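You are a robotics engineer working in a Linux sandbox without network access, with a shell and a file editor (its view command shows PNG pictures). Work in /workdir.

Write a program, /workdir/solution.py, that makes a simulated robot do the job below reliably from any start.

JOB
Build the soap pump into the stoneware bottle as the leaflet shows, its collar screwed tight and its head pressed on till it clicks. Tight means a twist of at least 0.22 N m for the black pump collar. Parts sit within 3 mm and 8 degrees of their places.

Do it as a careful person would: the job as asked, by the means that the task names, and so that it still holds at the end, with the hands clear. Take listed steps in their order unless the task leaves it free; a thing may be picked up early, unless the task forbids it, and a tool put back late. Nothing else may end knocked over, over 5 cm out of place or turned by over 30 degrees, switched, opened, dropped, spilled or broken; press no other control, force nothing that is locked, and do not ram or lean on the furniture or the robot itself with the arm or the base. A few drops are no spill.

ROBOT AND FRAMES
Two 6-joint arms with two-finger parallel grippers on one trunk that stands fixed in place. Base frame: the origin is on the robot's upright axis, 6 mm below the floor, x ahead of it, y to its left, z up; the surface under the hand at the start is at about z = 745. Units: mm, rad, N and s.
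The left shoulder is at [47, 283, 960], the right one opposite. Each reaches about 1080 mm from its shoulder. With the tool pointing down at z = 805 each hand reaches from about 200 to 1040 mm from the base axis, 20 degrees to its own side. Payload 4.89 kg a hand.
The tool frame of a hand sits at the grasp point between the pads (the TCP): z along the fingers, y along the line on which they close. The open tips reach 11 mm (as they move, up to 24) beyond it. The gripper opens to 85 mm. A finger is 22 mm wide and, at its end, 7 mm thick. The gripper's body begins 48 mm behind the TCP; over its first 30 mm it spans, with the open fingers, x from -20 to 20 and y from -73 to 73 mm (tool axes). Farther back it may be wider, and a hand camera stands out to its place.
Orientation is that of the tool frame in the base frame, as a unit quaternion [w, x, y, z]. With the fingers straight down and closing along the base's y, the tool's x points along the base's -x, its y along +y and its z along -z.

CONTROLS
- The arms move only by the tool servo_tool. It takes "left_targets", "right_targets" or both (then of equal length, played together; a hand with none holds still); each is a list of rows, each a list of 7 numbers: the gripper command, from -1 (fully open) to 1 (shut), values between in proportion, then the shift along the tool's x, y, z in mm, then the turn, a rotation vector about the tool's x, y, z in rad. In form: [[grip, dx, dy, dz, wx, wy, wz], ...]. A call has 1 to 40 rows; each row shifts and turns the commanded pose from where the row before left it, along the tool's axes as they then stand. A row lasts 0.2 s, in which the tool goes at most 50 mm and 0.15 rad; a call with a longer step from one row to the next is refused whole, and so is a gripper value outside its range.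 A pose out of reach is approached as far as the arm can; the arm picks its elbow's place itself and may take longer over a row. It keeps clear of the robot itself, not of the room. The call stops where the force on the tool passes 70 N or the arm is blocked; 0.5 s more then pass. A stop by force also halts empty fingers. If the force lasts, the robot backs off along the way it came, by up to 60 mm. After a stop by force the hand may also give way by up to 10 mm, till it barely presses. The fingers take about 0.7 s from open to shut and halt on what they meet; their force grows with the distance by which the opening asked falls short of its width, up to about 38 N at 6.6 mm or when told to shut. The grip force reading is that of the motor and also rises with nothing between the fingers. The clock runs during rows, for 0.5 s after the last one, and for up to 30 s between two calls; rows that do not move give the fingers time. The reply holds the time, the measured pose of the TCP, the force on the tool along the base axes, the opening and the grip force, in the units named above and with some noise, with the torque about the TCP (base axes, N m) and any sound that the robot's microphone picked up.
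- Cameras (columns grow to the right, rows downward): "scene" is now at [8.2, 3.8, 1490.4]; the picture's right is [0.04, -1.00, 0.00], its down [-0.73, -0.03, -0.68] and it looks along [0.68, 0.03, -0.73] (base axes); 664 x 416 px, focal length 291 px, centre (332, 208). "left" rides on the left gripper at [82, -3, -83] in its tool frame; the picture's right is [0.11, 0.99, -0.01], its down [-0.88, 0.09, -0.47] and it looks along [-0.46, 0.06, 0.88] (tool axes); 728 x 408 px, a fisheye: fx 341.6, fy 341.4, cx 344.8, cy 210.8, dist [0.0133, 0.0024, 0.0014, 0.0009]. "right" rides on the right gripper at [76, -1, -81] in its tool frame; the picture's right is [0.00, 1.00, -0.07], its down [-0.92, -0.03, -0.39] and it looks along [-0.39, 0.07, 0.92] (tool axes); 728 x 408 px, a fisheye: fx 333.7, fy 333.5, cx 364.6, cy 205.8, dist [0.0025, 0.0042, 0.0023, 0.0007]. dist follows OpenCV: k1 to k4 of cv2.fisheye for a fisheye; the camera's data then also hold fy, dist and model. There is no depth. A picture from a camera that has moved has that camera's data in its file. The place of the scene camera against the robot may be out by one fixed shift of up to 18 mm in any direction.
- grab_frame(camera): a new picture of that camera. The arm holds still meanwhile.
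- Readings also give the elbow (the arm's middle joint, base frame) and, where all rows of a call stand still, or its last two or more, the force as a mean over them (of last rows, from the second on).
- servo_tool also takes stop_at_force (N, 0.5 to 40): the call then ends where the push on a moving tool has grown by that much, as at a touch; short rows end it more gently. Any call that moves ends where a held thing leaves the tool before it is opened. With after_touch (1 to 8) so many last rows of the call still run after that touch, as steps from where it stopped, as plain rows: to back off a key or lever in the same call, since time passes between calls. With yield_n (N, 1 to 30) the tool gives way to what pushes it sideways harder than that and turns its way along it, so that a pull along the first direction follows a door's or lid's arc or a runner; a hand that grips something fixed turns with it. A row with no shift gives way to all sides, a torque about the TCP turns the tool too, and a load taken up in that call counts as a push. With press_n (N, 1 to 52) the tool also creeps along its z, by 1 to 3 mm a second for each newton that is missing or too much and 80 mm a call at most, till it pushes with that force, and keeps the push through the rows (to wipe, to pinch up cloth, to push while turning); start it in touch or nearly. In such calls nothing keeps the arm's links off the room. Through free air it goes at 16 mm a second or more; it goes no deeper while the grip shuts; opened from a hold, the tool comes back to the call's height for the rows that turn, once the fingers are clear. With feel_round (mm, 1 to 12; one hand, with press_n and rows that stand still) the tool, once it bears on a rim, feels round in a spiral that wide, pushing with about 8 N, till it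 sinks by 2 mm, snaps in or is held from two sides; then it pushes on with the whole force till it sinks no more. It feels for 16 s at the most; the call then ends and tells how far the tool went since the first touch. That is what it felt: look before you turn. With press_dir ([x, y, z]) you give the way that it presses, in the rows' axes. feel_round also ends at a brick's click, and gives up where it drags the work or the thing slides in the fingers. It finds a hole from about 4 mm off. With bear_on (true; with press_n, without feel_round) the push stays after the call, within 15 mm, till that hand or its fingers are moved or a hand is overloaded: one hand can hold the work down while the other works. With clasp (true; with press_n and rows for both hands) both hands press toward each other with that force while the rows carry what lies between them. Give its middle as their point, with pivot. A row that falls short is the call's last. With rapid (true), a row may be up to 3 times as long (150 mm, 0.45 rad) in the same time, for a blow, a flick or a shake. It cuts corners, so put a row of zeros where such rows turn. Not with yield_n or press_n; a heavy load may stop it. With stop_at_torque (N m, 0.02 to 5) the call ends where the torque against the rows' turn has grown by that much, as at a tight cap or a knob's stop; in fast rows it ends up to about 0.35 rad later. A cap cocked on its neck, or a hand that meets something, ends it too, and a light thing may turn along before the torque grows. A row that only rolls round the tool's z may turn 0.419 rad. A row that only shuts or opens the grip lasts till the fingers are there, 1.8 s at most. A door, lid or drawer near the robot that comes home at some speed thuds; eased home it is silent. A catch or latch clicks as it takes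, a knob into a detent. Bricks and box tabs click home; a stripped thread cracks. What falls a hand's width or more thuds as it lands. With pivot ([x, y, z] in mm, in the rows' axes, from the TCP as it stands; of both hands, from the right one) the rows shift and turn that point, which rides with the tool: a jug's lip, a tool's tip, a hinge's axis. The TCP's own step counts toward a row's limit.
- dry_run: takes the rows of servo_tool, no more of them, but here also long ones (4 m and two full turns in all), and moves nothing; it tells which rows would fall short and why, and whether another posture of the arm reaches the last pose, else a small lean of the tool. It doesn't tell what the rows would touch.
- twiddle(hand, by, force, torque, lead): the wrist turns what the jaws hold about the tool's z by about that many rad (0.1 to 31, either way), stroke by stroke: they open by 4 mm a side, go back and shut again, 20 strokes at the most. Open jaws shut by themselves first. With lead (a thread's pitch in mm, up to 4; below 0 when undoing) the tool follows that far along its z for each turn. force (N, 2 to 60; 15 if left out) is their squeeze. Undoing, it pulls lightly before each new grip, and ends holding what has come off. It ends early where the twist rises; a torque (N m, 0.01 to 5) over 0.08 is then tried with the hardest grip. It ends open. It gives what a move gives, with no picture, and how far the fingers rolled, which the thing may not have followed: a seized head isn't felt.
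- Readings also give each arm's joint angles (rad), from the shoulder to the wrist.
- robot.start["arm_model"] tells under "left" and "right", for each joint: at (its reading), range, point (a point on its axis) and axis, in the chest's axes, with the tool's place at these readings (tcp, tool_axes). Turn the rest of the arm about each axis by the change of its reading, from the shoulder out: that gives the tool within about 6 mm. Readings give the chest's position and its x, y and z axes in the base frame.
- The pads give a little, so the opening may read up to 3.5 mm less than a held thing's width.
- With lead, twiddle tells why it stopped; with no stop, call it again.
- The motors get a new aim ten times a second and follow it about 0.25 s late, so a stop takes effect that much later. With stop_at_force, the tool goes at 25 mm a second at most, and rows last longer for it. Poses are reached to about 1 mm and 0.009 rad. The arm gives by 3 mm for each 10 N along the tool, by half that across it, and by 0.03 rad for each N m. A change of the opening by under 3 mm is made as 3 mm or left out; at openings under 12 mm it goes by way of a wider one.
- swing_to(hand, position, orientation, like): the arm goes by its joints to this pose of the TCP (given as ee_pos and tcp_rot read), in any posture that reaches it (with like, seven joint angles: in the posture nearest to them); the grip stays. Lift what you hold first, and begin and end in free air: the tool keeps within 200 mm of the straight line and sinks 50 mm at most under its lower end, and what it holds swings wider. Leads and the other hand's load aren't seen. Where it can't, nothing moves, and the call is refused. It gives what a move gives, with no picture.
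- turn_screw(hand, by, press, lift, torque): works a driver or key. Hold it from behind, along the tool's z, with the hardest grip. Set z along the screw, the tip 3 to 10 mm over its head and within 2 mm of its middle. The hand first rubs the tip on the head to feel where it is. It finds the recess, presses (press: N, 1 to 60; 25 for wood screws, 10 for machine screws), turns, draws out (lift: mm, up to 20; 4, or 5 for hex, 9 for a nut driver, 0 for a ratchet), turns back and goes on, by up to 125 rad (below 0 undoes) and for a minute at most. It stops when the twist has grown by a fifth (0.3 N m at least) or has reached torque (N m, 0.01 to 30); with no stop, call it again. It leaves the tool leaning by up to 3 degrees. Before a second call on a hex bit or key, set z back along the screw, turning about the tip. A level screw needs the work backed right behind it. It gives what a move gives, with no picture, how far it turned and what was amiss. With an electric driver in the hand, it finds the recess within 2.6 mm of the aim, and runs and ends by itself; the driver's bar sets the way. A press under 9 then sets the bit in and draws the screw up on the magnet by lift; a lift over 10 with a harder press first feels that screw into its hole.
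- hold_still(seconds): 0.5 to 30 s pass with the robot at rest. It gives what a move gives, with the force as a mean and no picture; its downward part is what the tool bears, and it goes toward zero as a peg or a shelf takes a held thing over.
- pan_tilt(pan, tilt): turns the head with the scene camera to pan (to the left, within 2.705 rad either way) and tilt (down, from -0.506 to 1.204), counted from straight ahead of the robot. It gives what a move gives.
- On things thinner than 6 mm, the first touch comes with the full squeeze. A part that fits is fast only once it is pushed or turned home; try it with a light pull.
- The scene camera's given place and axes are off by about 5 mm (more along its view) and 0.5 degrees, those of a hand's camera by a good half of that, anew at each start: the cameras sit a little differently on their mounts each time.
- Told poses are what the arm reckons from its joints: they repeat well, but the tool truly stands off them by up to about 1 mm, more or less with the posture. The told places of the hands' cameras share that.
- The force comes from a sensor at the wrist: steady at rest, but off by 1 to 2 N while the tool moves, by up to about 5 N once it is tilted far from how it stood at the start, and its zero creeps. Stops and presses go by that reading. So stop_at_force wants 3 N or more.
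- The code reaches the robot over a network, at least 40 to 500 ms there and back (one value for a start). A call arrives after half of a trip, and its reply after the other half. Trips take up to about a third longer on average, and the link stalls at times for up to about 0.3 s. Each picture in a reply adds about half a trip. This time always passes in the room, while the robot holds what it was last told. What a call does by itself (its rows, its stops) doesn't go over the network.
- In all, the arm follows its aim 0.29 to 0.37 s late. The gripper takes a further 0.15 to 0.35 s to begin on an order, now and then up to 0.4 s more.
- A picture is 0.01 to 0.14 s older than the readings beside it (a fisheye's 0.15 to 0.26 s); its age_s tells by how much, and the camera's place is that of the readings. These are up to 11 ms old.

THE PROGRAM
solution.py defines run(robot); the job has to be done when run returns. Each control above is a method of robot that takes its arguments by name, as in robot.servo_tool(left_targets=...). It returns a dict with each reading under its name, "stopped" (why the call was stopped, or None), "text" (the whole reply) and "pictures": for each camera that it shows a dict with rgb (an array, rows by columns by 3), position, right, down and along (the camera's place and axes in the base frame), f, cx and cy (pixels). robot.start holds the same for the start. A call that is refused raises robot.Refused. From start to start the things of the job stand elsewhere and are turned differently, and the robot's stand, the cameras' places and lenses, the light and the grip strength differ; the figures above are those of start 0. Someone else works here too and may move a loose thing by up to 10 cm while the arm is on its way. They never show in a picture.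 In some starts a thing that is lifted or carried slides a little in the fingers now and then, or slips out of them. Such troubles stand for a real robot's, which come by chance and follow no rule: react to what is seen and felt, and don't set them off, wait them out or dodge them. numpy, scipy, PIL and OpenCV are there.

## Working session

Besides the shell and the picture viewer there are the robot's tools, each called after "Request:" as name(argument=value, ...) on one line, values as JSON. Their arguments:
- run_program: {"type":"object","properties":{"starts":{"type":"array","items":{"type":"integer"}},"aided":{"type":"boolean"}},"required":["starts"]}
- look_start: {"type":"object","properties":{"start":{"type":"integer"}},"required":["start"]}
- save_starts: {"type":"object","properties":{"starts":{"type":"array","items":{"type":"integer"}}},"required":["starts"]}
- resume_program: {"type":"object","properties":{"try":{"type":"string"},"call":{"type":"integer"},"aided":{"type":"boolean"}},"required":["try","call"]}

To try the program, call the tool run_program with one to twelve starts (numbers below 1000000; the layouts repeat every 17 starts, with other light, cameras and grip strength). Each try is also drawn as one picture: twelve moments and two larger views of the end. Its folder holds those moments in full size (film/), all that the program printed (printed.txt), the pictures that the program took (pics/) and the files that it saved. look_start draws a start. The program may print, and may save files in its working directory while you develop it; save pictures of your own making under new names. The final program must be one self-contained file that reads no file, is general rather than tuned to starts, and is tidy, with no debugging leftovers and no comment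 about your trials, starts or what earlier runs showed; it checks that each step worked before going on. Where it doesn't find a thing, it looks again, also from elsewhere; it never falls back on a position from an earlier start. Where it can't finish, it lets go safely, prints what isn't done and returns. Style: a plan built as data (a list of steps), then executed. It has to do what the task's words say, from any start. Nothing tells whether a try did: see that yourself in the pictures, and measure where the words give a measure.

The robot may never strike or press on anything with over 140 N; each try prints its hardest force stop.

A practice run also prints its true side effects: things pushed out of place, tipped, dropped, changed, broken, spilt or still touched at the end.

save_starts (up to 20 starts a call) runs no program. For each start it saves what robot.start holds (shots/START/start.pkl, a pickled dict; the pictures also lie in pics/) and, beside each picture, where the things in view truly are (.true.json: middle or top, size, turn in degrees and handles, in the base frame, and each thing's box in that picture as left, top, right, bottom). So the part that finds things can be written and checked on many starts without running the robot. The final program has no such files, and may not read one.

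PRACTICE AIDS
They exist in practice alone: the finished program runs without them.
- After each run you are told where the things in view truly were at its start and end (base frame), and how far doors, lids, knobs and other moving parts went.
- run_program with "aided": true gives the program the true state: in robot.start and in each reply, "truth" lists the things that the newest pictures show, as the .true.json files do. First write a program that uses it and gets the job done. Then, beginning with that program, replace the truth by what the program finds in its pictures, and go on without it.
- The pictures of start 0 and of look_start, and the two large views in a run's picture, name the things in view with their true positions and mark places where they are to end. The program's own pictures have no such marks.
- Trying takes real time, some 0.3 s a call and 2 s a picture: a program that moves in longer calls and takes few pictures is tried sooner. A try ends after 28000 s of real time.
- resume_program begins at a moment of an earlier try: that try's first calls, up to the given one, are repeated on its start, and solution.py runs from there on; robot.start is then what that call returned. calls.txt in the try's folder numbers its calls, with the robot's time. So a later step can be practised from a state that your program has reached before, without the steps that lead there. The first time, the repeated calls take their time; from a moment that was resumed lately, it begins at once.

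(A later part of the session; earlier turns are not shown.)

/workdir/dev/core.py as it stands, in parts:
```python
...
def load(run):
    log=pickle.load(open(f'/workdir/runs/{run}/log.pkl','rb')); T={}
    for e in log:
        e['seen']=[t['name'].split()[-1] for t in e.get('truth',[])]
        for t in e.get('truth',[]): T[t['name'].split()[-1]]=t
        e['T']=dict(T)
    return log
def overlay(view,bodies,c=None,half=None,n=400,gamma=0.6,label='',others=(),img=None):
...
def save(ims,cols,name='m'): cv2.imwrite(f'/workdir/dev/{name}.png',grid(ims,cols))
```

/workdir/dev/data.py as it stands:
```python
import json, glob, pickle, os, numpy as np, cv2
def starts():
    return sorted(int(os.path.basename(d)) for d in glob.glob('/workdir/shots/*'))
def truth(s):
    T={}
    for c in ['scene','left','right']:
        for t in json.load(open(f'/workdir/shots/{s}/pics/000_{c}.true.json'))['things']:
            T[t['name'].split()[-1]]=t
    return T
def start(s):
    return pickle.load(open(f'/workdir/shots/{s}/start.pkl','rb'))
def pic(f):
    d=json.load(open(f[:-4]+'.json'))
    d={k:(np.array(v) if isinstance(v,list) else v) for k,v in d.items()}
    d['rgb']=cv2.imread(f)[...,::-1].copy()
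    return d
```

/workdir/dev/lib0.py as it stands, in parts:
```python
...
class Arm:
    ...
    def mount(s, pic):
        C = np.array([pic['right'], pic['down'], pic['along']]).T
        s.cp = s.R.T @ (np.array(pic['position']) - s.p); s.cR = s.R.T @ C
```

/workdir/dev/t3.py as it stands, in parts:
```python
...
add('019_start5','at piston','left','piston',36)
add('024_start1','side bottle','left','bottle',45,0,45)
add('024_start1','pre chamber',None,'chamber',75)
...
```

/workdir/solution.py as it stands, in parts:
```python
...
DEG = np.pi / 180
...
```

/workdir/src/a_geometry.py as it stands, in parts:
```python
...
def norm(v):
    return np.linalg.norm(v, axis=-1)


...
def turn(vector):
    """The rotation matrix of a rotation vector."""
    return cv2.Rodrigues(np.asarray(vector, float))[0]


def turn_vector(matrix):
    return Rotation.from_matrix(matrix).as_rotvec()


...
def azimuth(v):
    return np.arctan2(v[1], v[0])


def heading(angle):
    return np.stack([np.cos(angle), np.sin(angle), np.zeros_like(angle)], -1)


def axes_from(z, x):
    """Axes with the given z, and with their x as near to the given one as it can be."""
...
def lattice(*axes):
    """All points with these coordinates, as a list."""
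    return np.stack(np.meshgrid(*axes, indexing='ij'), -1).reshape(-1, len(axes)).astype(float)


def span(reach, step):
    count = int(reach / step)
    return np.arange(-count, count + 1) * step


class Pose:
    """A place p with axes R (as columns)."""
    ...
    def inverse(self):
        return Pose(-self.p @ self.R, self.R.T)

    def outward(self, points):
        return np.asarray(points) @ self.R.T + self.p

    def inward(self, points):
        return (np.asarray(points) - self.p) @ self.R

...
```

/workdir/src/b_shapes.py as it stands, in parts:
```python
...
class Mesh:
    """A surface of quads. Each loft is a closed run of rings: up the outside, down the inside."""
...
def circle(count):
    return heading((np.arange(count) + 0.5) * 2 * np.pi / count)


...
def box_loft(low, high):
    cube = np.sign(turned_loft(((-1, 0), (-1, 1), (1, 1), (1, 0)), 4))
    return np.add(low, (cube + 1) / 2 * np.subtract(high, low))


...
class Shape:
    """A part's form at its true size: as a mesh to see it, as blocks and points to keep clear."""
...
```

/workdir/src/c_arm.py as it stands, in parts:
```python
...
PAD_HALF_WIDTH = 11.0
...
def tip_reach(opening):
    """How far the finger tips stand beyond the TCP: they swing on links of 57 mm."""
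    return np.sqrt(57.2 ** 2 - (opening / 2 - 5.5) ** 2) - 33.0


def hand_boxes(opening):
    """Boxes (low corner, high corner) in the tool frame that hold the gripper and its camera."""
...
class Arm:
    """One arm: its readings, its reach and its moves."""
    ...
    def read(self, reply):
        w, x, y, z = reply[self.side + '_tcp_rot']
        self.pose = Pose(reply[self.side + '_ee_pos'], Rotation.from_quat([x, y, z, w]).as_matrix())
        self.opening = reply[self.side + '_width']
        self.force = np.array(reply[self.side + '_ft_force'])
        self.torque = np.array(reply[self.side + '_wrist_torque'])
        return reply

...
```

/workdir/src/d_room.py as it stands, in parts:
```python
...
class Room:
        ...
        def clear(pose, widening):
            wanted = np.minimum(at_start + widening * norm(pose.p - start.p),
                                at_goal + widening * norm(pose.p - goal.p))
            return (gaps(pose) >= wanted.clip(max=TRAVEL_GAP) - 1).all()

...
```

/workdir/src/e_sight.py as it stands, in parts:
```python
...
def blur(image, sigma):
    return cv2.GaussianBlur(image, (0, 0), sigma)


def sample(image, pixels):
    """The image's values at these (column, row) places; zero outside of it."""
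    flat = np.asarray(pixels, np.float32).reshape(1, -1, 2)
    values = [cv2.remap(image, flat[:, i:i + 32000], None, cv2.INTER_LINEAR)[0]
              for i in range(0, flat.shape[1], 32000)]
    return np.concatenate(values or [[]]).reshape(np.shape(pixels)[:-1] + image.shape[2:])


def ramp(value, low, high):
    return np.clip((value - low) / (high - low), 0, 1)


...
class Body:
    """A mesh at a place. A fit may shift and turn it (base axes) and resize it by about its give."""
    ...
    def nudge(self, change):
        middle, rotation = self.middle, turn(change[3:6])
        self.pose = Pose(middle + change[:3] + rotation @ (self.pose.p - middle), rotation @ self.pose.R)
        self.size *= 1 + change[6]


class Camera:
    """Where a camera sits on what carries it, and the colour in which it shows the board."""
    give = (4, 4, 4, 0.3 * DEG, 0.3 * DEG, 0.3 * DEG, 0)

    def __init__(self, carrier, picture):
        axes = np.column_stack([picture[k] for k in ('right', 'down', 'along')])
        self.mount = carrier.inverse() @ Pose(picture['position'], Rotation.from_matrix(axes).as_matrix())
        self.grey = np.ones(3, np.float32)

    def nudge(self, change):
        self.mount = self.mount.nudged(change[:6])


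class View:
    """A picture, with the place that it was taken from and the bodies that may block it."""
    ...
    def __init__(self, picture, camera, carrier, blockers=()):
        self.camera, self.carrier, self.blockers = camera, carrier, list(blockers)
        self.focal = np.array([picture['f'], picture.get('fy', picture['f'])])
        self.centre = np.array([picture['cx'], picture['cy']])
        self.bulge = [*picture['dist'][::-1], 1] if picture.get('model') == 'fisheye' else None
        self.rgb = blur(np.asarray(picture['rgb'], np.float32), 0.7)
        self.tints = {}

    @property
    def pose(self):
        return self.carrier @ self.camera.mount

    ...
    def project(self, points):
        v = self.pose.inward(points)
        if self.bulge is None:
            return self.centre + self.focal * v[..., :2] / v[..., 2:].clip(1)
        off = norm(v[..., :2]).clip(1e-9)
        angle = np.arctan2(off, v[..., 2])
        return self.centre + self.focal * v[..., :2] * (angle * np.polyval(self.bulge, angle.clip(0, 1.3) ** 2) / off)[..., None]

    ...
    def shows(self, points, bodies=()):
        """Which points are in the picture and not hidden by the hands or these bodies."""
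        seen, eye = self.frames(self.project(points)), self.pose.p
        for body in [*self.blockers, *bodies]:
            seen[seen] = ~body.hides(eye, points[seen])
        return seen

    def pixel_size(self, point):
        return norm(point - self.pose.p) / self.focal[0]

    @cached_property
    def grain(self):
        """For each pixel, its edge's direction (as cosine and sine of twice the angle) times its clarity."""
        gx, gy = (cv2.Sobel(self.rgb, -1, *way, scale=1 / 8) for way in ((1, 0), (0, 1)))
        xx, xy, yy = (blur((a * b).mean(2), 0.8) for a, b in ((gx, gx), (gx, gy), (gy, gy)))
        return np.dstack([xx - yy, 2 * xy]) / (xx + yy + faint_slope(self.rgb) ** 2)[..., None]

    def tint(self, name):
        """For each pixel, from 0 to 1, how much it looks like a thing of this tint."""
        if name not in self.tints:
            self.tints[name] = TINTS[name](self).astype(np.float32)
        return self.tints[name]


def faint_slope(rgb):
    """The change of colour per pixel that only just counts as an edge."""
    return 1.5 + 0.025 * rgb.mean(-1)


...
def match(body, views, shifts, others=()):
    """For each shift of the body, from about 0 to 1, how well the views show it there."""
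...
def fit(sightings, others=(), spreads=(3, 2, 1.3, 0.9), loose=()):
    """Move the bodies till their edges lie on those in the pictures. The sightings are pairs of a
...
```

```bash
cd /workdir && python - <<'EOF'
p='/workdir/src/e_sight.py'; s=open(p).read()
s=s.replace('''    """Where a camera sits on what carries it, and the colour in which it shows the board."""''','''    """Where a camera sits on what carries it."""''')
s=s.replace('''        self.grey = np.ones(3, np.float32)
''','')
s=s.replace('''        self.tints = {}
''','''        self.grey = np.median(self.rgb[::8, ::8], (0, 1)) + 1
        self.tints = {}
''')
s=s.replace('''    @cached_property
    def grain''','''    def balance(self, points):
        """Take the colour of these points as plain grey."""
        seen = points[self.shows(points)]
        if len(seen) > 20:
            self.grey = np.median(sample(self.rgb, self.project(seen)), 0) + 1
            self.tints.clear()

    @cached_property
    def grain''')
s=s.replace('''TINTS[name](self).astype(np.float32)''','''tint_of(name, self.rgb / self.grey).astype(np.float32)''')
s=s.replace('''def faint_slope''','''def tint_of(name, rgb):
    """The colours are given as multiples of the board's."""
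    light = rgb.mean(2)
    if name == 'black':
        return ramp(light, 0.65, 0.4)
    if name == 'white':
        return ramp(light, 1.05, 1.45)
    if name == 'steel':
        ground = cv2.medianBlur((light * 70).clip(0, 255).astype(np.uint8), 11).astype(np.float32) / 70
        return ramp(blur(abs(light - ground) / (ground + 0.3), 1.5), 0.03, 0.1)
    red, green, blue = np.log(rgb + 0.12).transpose(2, 0, 1)
    if name == 'red':
        return ramp(red - green, 0.3, 0.6)
    if name == 'yellow':
        return ramp(np.minimum(red, green) - blue, 0.35, 0.7)
    if name == 'blue':
        return ramp(blue - red, 0.25, 0.55)
    return ramp(np.minimum(green - red + 0.02, green - blue), 0.02, 0.08)


def faint_slope''')
open(p,'w').write(s)
EOF
cat > src/f_find.py <<'EOF'
# ---------------------------------------------------------------- finding things

@lru_cache(64)
def hand_mesh(opening):
    return Mesh(*(box_loft(low - 0.8, high + 0.8) for low, high in hand_boxes(opening)[:-2]))


def hand_body(pose, opening):
    return Body(hand_mesh(round(opening)), pose)


def pads_body(pose, opening):
    tip, y = tip_reach(opening), opening / 2
    pads = [box_loft((-PAD_HALF_WIDTH, low, tip - 37.5), (PAD_HALF_WIDTH, low + 7.5, tip)) for low in (y, -y - 7.5)]
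    return Body(Mesh(*pads), pose)


def spot_board(views, z):
    """The board is the oblong that is darker than what lies round it."""
    step = 5.0
    xs, ys = np.arange(200, 1250, step), span(750, step)
    floor = lattice(xs, ys, [z])
    slopes, count = 0, 0.5
    for view in views:
        seen = view.shows(floor).reshape(len(xs), -1).astype(np.float32)
        seen = cv2.erode(seen, np.ones((7, 7)))
        light = blur(np.log(sample(view.rgb, view.project(floor)).mean(1) + 8).reshape(seen.shape), 1.5)
        slope = np.array(np.gradient(light))
        slopes, count = slopes + seen * slope / (np.hypot(*slope) + 0.03), count + seen
    slopes = blur((slopes / count).transpose(1, 2, 0), 1)
    offsets = span(400, step)
    plane, found = lattice(offsets, offsets, [0]), []
    for yaw, size in product(span(44 * DEG, 2 * DEG), (0.92, 0.97, 1.02, 1.07)):
        inside = ramp((abs(plane @ turn(Z * yaw))[:, :2] - BOARD_HALF * size).max(1), step, -step)
        kernels = np.gradient(inside.reshape(len(offsets), -1).astype(np.float32))
        scores = -sum(cv2.filter2D(slopes[..., k], -1, kernels[k], borderType=cv2.BORDER_CONSTANT) for k in (0, 1))
        found.append((scores.max(), yaw, size, scores.argmax()))
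    _, yaw, size, at = max(found)
    mesh = Mesh(box_loft((*-BOARD_HALF, -BOARD_THICKNESS), (*BOARD_HALF, 0)))
    return Body(mesh, Pose(floor[at], turn(Z * yaw)), (20, 20, 20, 0, 0, 0.05, 0.05), size=size)


EOF
cat > dev/t5.py <<'EOF'
from core import *
import data
class Rb: pass
for s in data.starts():
    t0=time.time(); r=Rb(); r.start=data.start(s); T=data.truth(s)
    arms=[Arm(r,k) for k in ('left','right')]; hands=[hand_body(a.pose,a.opening) for a in arms]
    views=[View(r.start['pictures'][a.side],Camera(a.pose,r.start['pictures'][a.side]),a.pose,hands) for a in arms]
    p=r.start['pictures']['scene']; sv=View(p,Camera(Pose(),p),Pose(),hands)
    b=spot_board(views+[sv],755); p0=b.pose.p.copy()
    sup=fit(product(views,[b]),spreads=(6,4,3,2,1.3,0.9))[b]
    bt=T.get('bottle'); o=''
    if bt: o=f"bottle {b.pose.inward([*bt['centre'][:2],bt['foot_top_z'][0]])} yaw {azimuth(b.pose.x)/DEG-90-bt['yaw']:.1f} sz {bt['size'][2]/138:.3f}"
    if 'board' in T: o+=f" board {b.pose.p-[*T['board']['centre'][:2],T['board']['foot_top_z'][0]+8.7]} {T['board']['size'][0]/640:.3f}"
    print(s,'%.2f %.3f'%(sup,b.size),o,'%.1fs'%(time.time()-t0))
EOF
cd dev && python t5.py | awk 'NR<=34'
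```

```text
0 0.70 0.977 bottle [-49.13   3.16  -2.38] yaw -0.1 sz 0.978 1.6s
1 0.74 0.943 bottle [-51.09   2.43  -2.92] yaw 0.4 sz 0.949 board [-0.85 -2.27  2.22] 0.952 1.6s
2 0.70 0.998 bottle [-54.8    0.55   1.46] yaw -0.5 sz 0.993 board [ 0.38 -0.4  -1.16] 0.989 1.6s
3 0.68 0.986  1.5s
4 0.78 0.955 bottle [-53.79   2.92   9.51] yaw 0.4 sz 0.949 board [  1.87  -2.7  -10.21] 0.948 1.5s
5 0.78 0.985 bottle [-52.58   0.86   4.63] yaw 0.1 sz 0.971 board [-1.04 -1.09 -4.33] 0.973 1.5s
6 0.63 1.011 bottle [-59.42   4.96   8.96] yaw 0.1 sz 1.000 board [ 4.57 -4.75 -8.66] 1.000 1.5s
7 0.75 0.968 bottle [-59.94  -1.05   6.33] yaw 0.2 sz 0.949 1.5s
8 0.78 0.965 bottle [-49.81  -0.25  -3.2 ] yaw -0.1 sz 0.964 1.5s
9 0.60 0.951 bottle [-54.73   0.36  10.2 ] yaw 0.5 sz 0.949 1.5s
10 0.72 0.966  1.5s
11 0.54 0.945 bottle [-52.95   0.66   5.85] yaw -0.4 sz 0.942 board [ 0.97 -1.18 -6.55] 0.939 1.5s
12 0.75 1.012 bottle [-57.63  -1.76   7.35] yaw -0.3 sz 0.993 1.6s
13 0.74 0.927 bottle [-45.48  -0.09  -5.65] yaw -0.4 sz 0.935 board [-5.68 -0.24  5.95] 0.933 1.6s
14 0.82 0.948 bottle [-56.2   -1.04   1.78] yaw -0.1 sz 0.942 board [ 4.2   0.01 -1.48] 0.944 1.5s
15 0.78 0.982 bottle [-52.48   0.03   1.79] yaw -0.3 sz 0.986 board [-1.27 -0.17 -1.49] 0.984 1.5s
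16 0.60 0.950 bottle [-52.89  -1.95  -0.54] yaw -0.0 sz 0.949 1.5s
17 0.60 0.975 bottle [-51.38  -1.78  -7.76] yaw -0.6 sz 0.978 board [-2.43  1.28  8.06] 0.981 1.5s
18 0.63 0.960 bottle [-53.41  -0.12   8.12] yaw 0.5 sz 0.949 board [ 1.36  0.43 -8.82] 0.952 1.5s
19 0.67 0.988 bottle [-53.41   2.66  -0.69] yaw -0.4 sz 0.993 1.5s
20 0.68 0.977 bottle [-53.23   0.99   1.71] yaw -0.3 sz 0.978 1.5s
21 0.65 0.942 bottle [-52.63  -1.07  -6.23] yaw 0.3 sz 0.949 board [0.48 1.09 5.53] 0.948 1.5s
22 0.79 0.971 bottle [-52.5    2.79   1.11] yaw 0.0 sz 0.971 board [-1.39 -3.04 -0.81] 0.973 1.6s
23 0.77 0.994 bottle [-53.01  -1.37  -1.01] yaw 0.2 sz 1.000 board [-2.08  1.39  1.31] 1.000 1.6s
24 0.77 0.949 bottle [-54.53  -2.38   1.43] yaw -0.1 sz 0.949 board [ 3.65  0.97 -1.13] 0.950 1.6s
25 0.76 0.972 bottle [-56.17   3.92   2.25] yaw 0.3 sz 0.964 board [ 1.64 -4.11 -1.95] 0.966 1.5s
26 0.64 0.955 bottle [-52.18   3.95  12.4 ] yaw 0.3 sz 0.949 1.6s
27 0.78 0.961 bottle [-50.52   1.64  -1.84] yaw -0.7 sz 0.957 board [-1.46 -2.94  1.14] 0.959 1.6s
28 0.79 0.947 bottle [-53.84   2.28  -1.95] yaw -0.4 sz 0.942 board [ 1.55 -2.93  1.25] 0.939 1.6s
29 0.69 0.997 bottle [-54.71   2.54   7.79] yaw -0.1 sz 0.993 1.5s
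30 0.69 0.937 bottle [-47.14  -1.1    1.01] yaw -0.7 sz 0.935 board [-4.08  0.62 -0.71] 0.933 1.5s
31 0.60 0.939 bottle [-50.01   2.96  -8.02] yaw -0.2 sz 0.942 board [-2.14 -3.86  8.32] 0.944 1.5s
32 0.74 0.998 bottle [-61.85   4.65   9.95] yaw -0.5 sz 0.986 1.5s
33 0.75 0.952 bottle [-55.24   2.12   2.47] yaw 0.4 sz 0.949 1.6s
```

```bash
cd /workdir && cat >> src/f_find.py <<'EOF'
def calibrate(camera, sightings):
    """Correct a hand camera's place by where it shows its own pads."""
    shifts = lattice(*[span(9, 0.6)] * 3)
    scores = sum(match(pads, [view], -shifts @ view.pose.R.T) for view, pads in sightings)
    camera.nudge([*shifts[np.argmax(scores)], 0, 0, 0])
    return np.mean(list(fit(sightings, spreads=(1.5, 1, 0.8), loose=[camera]).values()))


EOF
cat > dev/t6.py <<'EOF'
from core import *
ims=[]
for run in sorted(glob.glob('/workdir/runs/024_*/log.pkl')):
    log=load(run.split('/')[-2])
    if len(log)<5: continue
    for side in ('left','right'):
        es=[e for e in log if e['side']==side]; out=[]
        for sel in (es[:3],es[3:7],es[7:]):
            H=lambda e:Pose(*e['hands'][side][:2]); cam=Camera(H(es[0]),es[0]['pic']); m0=cam.mount; t0=time.time()
            sg=[(View(e['pic'],cam,H(e)),pads_body(H(e),e['hands'][side][2])) for e in sel]
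            sup=calibrate(cam,sg); d=cam.mount@m0.inverse()
            out.append(f"{sup:.2f} {d.p} {turn_vector(d.R)/DEG}")
            if sel[0] is es[0] and len(ims)<8: ims+=[overlay(v,[b],n=450) for v,b in sg[:2]]
        print(run.split('/')[-2],side,' | '.join(out),'%.1fs'%(time.time()-t0))
save(ims,4)
EOF
cd dev && python t6.py
```

```text
024_start1 left 0.55 [0.35 3.88 4.13] [0.1  0.39 0.43] | 0.52 [0.48 3.74 4.04] [-0.19  0.44  0.07] | 0.56 [1.41 3.88 4.08] [-0.07  2.39  0.29] 0.4s
024_start1 right 0.55 [ 1.55  0.24 -3.85] [0.23 0.81 0.07] | 0.40 [-1.1  -0.29 -1.83] [-0.24  0.3  -0.73] | 0.49 [ 2.25  0.13 -3.  ] [-0.04  0.5  -0.76] 0.4s
024_start11 left 0.44 [ 5.42 -0.64 -4.22] [0.35 1.13 0.39] | 0.44 [ 5.39 -0.98 -4.97] [ 0.15  0.98 -0.69] | 0.38 [3.11 0.12 0.53] [ 0.94 -0.29  2.15] 0.3s
024_start11 right 0.28 [ 4.79  2.92 -7.9 ] [ 0.78 -0.42 -0.17] | 0.25 [ 2.5   1.48 -4.4 ] [-0.16  0.25  0.16] | 0.49 [-2.27  3.09  1.21] [-0.06  2.36  0.36] 0.5s
024_start2 left 0.27 [ 7.4  -5.33 -4.12] [ 0.54 -0.78 -0.91] | 0.25 [13.6  -1.49 -5.91] [ 0.58 -0.41 -0.68] | 0.35 [ 5.97 -5.64 -2.25] [-0.49 -0.34 -0.2 ] 0.2s
024_start2 right 0.51 [ 3.07  0.79 -4.15] [-0.44  2.15  0.16] | 0.48 [ 2.83  0.82 -2.9 ] [-0.32  0.84  0.14] | 0.38 [0.88 1.75 1.75] [0.17 0.69 2.58] 0.6s
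024_start4 left 0.31 [ 3.18 -0.91 -3.95] [-0.15  1.04  0.02] | 0.35 [ 4.43 -2.08 -5.17] [0.26 0.85 0.84] | 0.53 [ 1.76 -0.64 -1.96] [-0.1   2.72  0.09] 0.5s
024_start4 right 0.27 [-1.97  0.6   2.7 ] [-0.52  0.64 -0.72] | 0.49 [ 2.82  1.35 -6.07] [-0.34  0.85  0.74] | 0.44 [ 2.77  1.   -3.81] [-0.72 -0.13 -0.46] 0.3s
024_start6 left 0.53 [ 1.    1.49 -2.48] [ 0.05  0.06 -0.15] | 0.51 [ 1.11  1.43 -2.55] [ 0.05  0.14 -0.17] | 0.50 [ 2.02  1.52 -2.11] [-0.06  2.01 -0.01] 0.4s
024_start6 right 0.38 [ 5.74  3.95 -3.76] [-0.53 -0.72 -0.4 ] | 0.43 [ 4.18  3.86 -2.54] [-0.52  0.69 -0.44] | 0.52 [ 4.6   4.13 -4.13] [-0.23  2.14  0.17] 0.4s
```

View /workdir/dev/m.png

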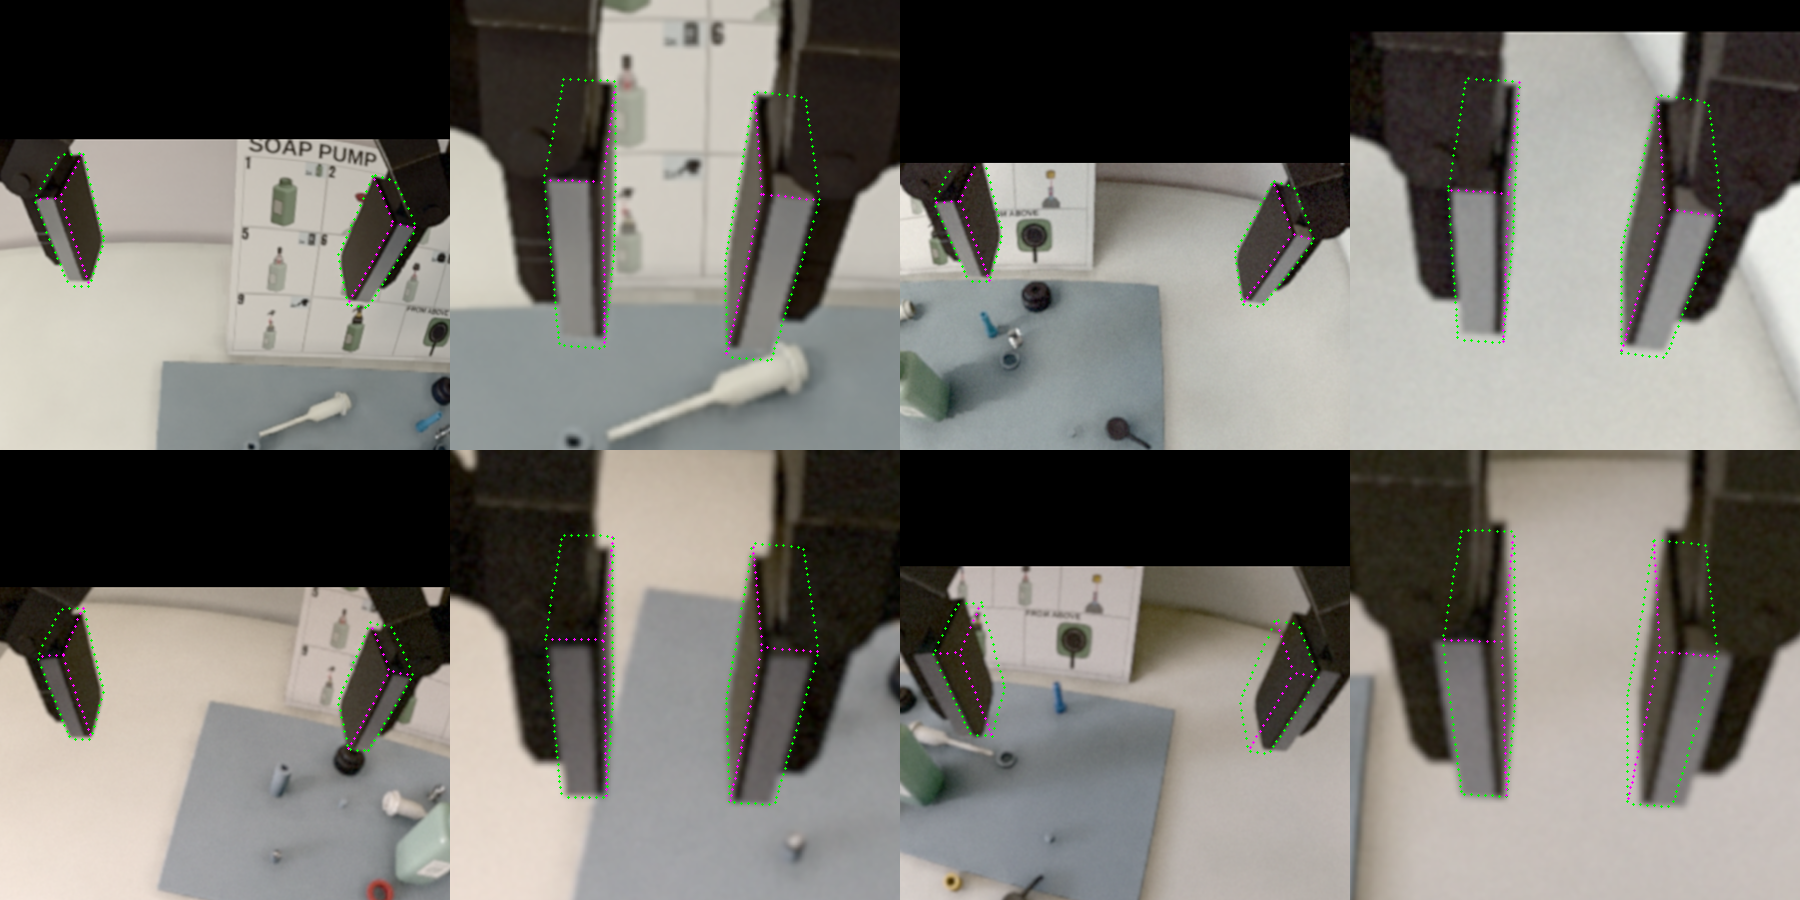

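```bash
cd /workdir/dev && cat >> core.py <<'EOF'
TINT=dict(bottle='green',seal='red',chamber='white',ball='steel',spring='steel',piston='blue',collar='black',sleeve='yellow',head='black')
def true_pose(n,t,shape):
    c=np.array(t['centre'])
    if n=='chamber' and t['tilt']>45:
        a=heading((t['yaw']-90)*DEG)*np.cos(6.3*DEG)+Z*np.sin(6.3*DEG); R=axes_from(a,Z)
    else: R=turn(Z*(t['yaw']-90)*DEG)
    return Pose(c-R@shape.mesh.middle,R)
def true_board(log):
    b=[e['T']['board'] for e in log if 'board' in e['T']][0]; k=b['size'][0]/640
    return Body(Mesh(box_loft((*-BOARD_HALF, -BOARD_THICKNESS), (*BOARD_HALF, 0))),Pose([*b['centre'][:2],b['foot_top_z'][0]+BOARD_THICKNESS*k],turn(Z*(b['yaw']+90)*DEG)),(.4,.4,.6,0,0,.006,.001),size=k)
def Hd(e,side=None): return Pose(*e['hands'][side or e['side']][:2])
def views_of(log,board,cams=None):
    cams={} if cams is None else cams
    for e in log:
        if e['side']=='scene': continue
        cam=cams.setdefault(e['side'],Camera(Hd(e),e['pic']))
        e['view']=View(e['pic'],cam,Hd(e),[hand_body(Hd(e,k),e['hands'][k][2]) for k in e['hands']])
        e['view'].balance(board.pose.outward(lattice(span(120,20),span(280,20),[0])))
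    return cams
EOF
cat > ba.py <<'EOF'
from core import *
def ba(run,verbose=True):
    log=load(run); board=true_board(log); k=board.size; cams=views_of(log,board); log=[e for e in log if 'view' in e and e['tag'] not in('start','fingers')]
    shapes={n:Shape(n,k) for n in PROFILES}; pool={}; sg=[]; m0={s:c.mount for s,c in cams.items()}
    for e in log:
        e['bodies']={}
        for n in shapes:
            t=e['T'].get(n)
            if t is None or (n not in e['seen'] and n!='bottle') or (t['tilt']>3 and n!='chamber'): continue
            key=[q for q in pool if q[0]==n and norm(np.subtract(q[1],t['centre']))<3]; key=key[0] if key else (n,tuple(t['centre']))
            if key not in pool: pool[key]=Body(shapes[n].mesh,true_pose(n,t,shapes[n]),(.06,.06,.08,0,0,.01 if n in('head','bottle','chamber') else 0,0),TINT[n]); pool[key].name=n; pool[key].c0=np.array(t['centre'])
            e['bodies'][n]=pool[key]
            if n not in('spring','ball') and norm(pool[key].middle-e['view'].pose.p)<400: sg.append((e['view'],pool[key]))
        sg.append((e['view'],board))
    shifts=lattice(*[span(9,0.75)]*3)
    for s,cam in cams.items():
        sc=sum(match(b,[v],-shifts@v.pose.R.T) for v,b in sg if v.camera is cam and b is not board and norm(b.middle-v.pose.p)<260)
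        cam.nudge([*shifts[sc.argmax()],0,0,0])
    c0={id(e):e['view'].carrier.p for e in log}
    for e in log: e['view'].give=(.1,.1,.1,0,0,0,0)
    sup=fit(sg,spreads=(2,1.3,0.9),loose=[*cams.values(),*[e['view'] for e in log]])
    if verbose:
        for s,c in cams.items(): print(run,s,c.mount.p-m0[s].p,turn_vector(c.mount.R@m0[s].R.T)/DEG,'view rms',np.sqrt(np.mean([(e['view'].carrier.p-c0[id(e)])**2 for e in log if e['side']==s],0)))
        print('   ',' '.join(f"{b.name} {sup[b]:.2f}{(b.middle-b.c0).round(1)}" for b in pool.values() if b in sup))
    return log,cams,k,board
if __name__=='__main__':
    ims=[]
    for run in sys.argv[1:]:
        log,cams,k,board=ba(run)
        if not ims:
            for e in log:
                n=e['tag'].split()[-1]
                if n in e['bodies']: ims.append(overlay(e['view'],[e['bodies'][n]],n=370,label=e['tag'],others=e['bodies'].values()))
    save(ims,5)
EOF
time python ba.py 024_start6 024_start1 024_start2 024_start4 024_start11
```

```text
024_start6 left [ 1.03  1.7  -2.34] [ 0.05 -0.08 -0.19] view rms [0.26 0.17 0.2 ]
024_start6 right [ 3.52  3.24 -2.82] [-0.21  0.05 -0.27] view rms [0.28 0.25 0.17]
    bottle 0.39[-0.5 -0.2  0.3] seal 0.70[-0.1  0.4 -0.3] chamber 0.63[-0.2  0.2  0.4] piston 0.70[0.1 0.1 0.1] collar 0.55[ 0.1 -0.1 -0.5] sleeve 0.72[ 0.3  0.2 -0.3] head 0.57[0.  0.1 0.2]
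024_start1 left [-0.56  4.38  4.82] [-0.03  0.07  0.17] view rms [0.15 0.1  0.14]
024_start1 right [ 0.84  0.14 -3.06] [ 0.03 -0.01 -0.02] view rms [0.17 0.18 0.1 ]
    bottle 0.37[-0.2 -0.1 -0. ] seal 0.74[-0.2  0.3 -0.3] chamber 0.67[-0.   0.4  0.3] piston 0.65[-0.2  0.  -0. ] collar 0.57[ 0.3  0.  -0. ] head 0.61[ 0.2 -0.3  0.1]
024_start2 left [-0.91 -4.44  5.13] [-0.16 -0.32 -0.24] view rms [0.24 0.18 0.11]
024_start2 right [ 2.24 -0.01 -4.17] [-0.4  -0.04  0.  ] view rms [0.25 0.22 0.12]
    bottle 0.34[-0.3  0.1  0.1] seal 0.74[ 0.1  0.4 -0.2] chamber 0.67[0.6 0.1 0.7] piston 0.66[-0.1  0.3  0. ] collar 0.58[ 0.3 -0.1 -0.4] sleeve 0.73[ 0.1 -0.2 -0.1] head 0.55[-0.4  0.2 -0.1]
024_start4 left [ 0.76 -0.69 -1.79] [-0.07 -0.02  0.01] view rms [0.19 0.24 0.16]
024_start4 right [ 1.6   0.74 -5.95] [-0.27  0.05 -0.01] view rms [0.12 0.19 0.15]
    bottle 0.40[-0.2  0.1  0. ] seal 0.74[-0.1  0.1  0.1] chamber 0.71[-0.2 -0.2  0.2] piston 0.62[ 0.  -0.   0.1] collar 0.58[ 0.4 -0.  -0.2] sleeve 0.75[-0.   0.3 -0.2] head 0.62[ 0.   0.1 -0. ]
024_start11 left [ 4.66 -0.56 -4.2 ] [ 0.11 -0.15  0.07] view rms [0.23 0.24 0.18]
024_start11 right [-3.29  2.99  1.69] [-0.22  0.03  0.2 ] view rms [0.2  0.18 0.16]
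    bottle 0.38[-0.2 -0.3  0.3] seal 0.70[ 0.2  0.2 -0.4] chamber 0.64[0.2 0.2 0.2] piston 0.62[-0.2 -0.3  0.1] collar 0.54[ 0.2  0.3 -0.1] sleeve 0.64[ 0.1  0.  -0.1] head 0.58[ 0.  -0.2  0.2]
real	0m20.199s
user	0m19.420s
sys	0m0.705s
```

View /workdir/dev/m.png

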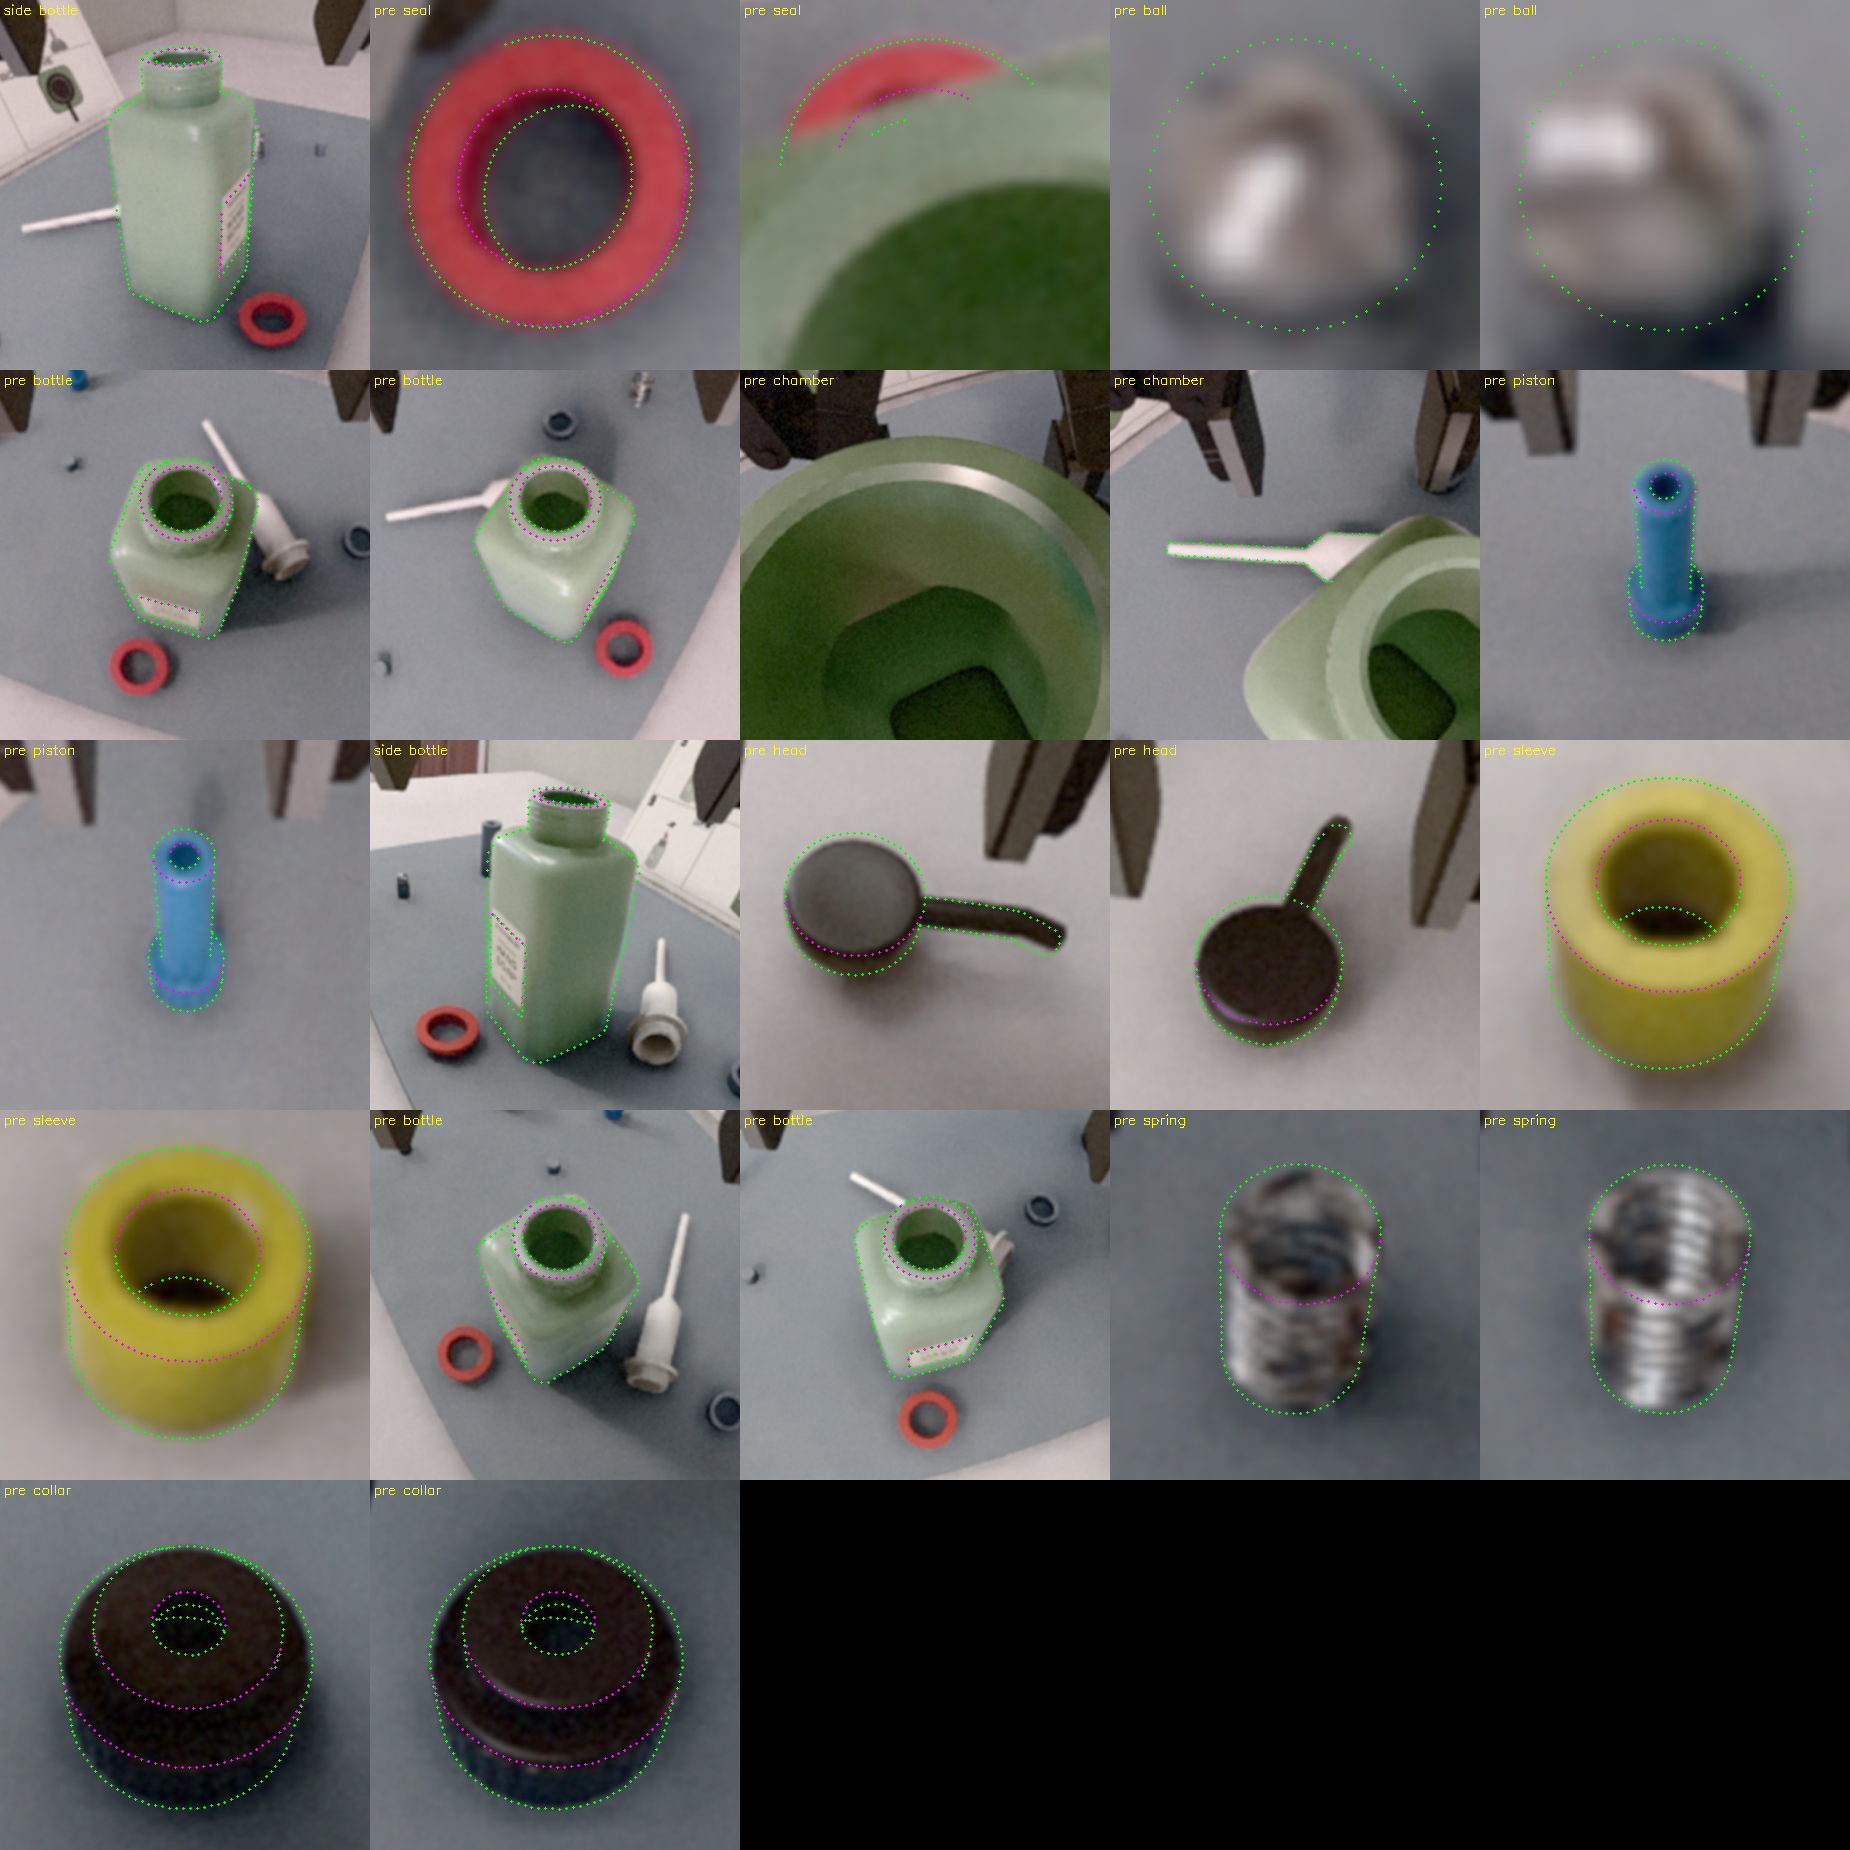

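```bash
cd /workdir/dev && cat > t7.py <<'EOF'
from core import *
from ba import ba
ims=[];pads=[]; out={}
for run in '024_start6 024_start1 024_start2 024_start4 024_start11'.split():
    log,cams,k,board=ba(run,False)
    for e in log: e['view'].tints.clear(); e['view'].__dict__.pop('grain',None)
    if run in('024_start1',):
        P=board.pose.outward(lattice(-span(175,0.5),-span(340,0.5),[0])*k)
        for e in [e for e in log if e['tag']=='survey'][2::3]:
            im=sample(e['view'].rgb,e['view'].project(P)).reshape(701,-1,3); im=(255*(im/255)**.7).astype(np.uint8)[...,::-1].copy()
            for x in span(150,50):
                for y in span(300,50): cv2.circle(im,(int(680-2*y),int(350-2*x)),2,(0,255,255) if x or y else (0,0,255),-1)
            ims.append(im)
    if run in('024_start1','024_start6'):
      for e in [e for e in log if e['tag'] in('pre sleeve','side bottle')][1:3]:
        w=e['hands'][e['side']][2]; H=e['view'].carrier
        pads.append(overlay(View(e['pic'],e['view'].camera,H),[pads_body(H,w)],H.outward([0,w/2,tip_reach(w)-20]),24,n=340))
save(ims+[np.hstack(pads)],1)
im=cv2.imread('m.png'); cv2.imwrite('m.png',im[:1402+340])
EOF
python t7.py
```

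```text
(no output)
```

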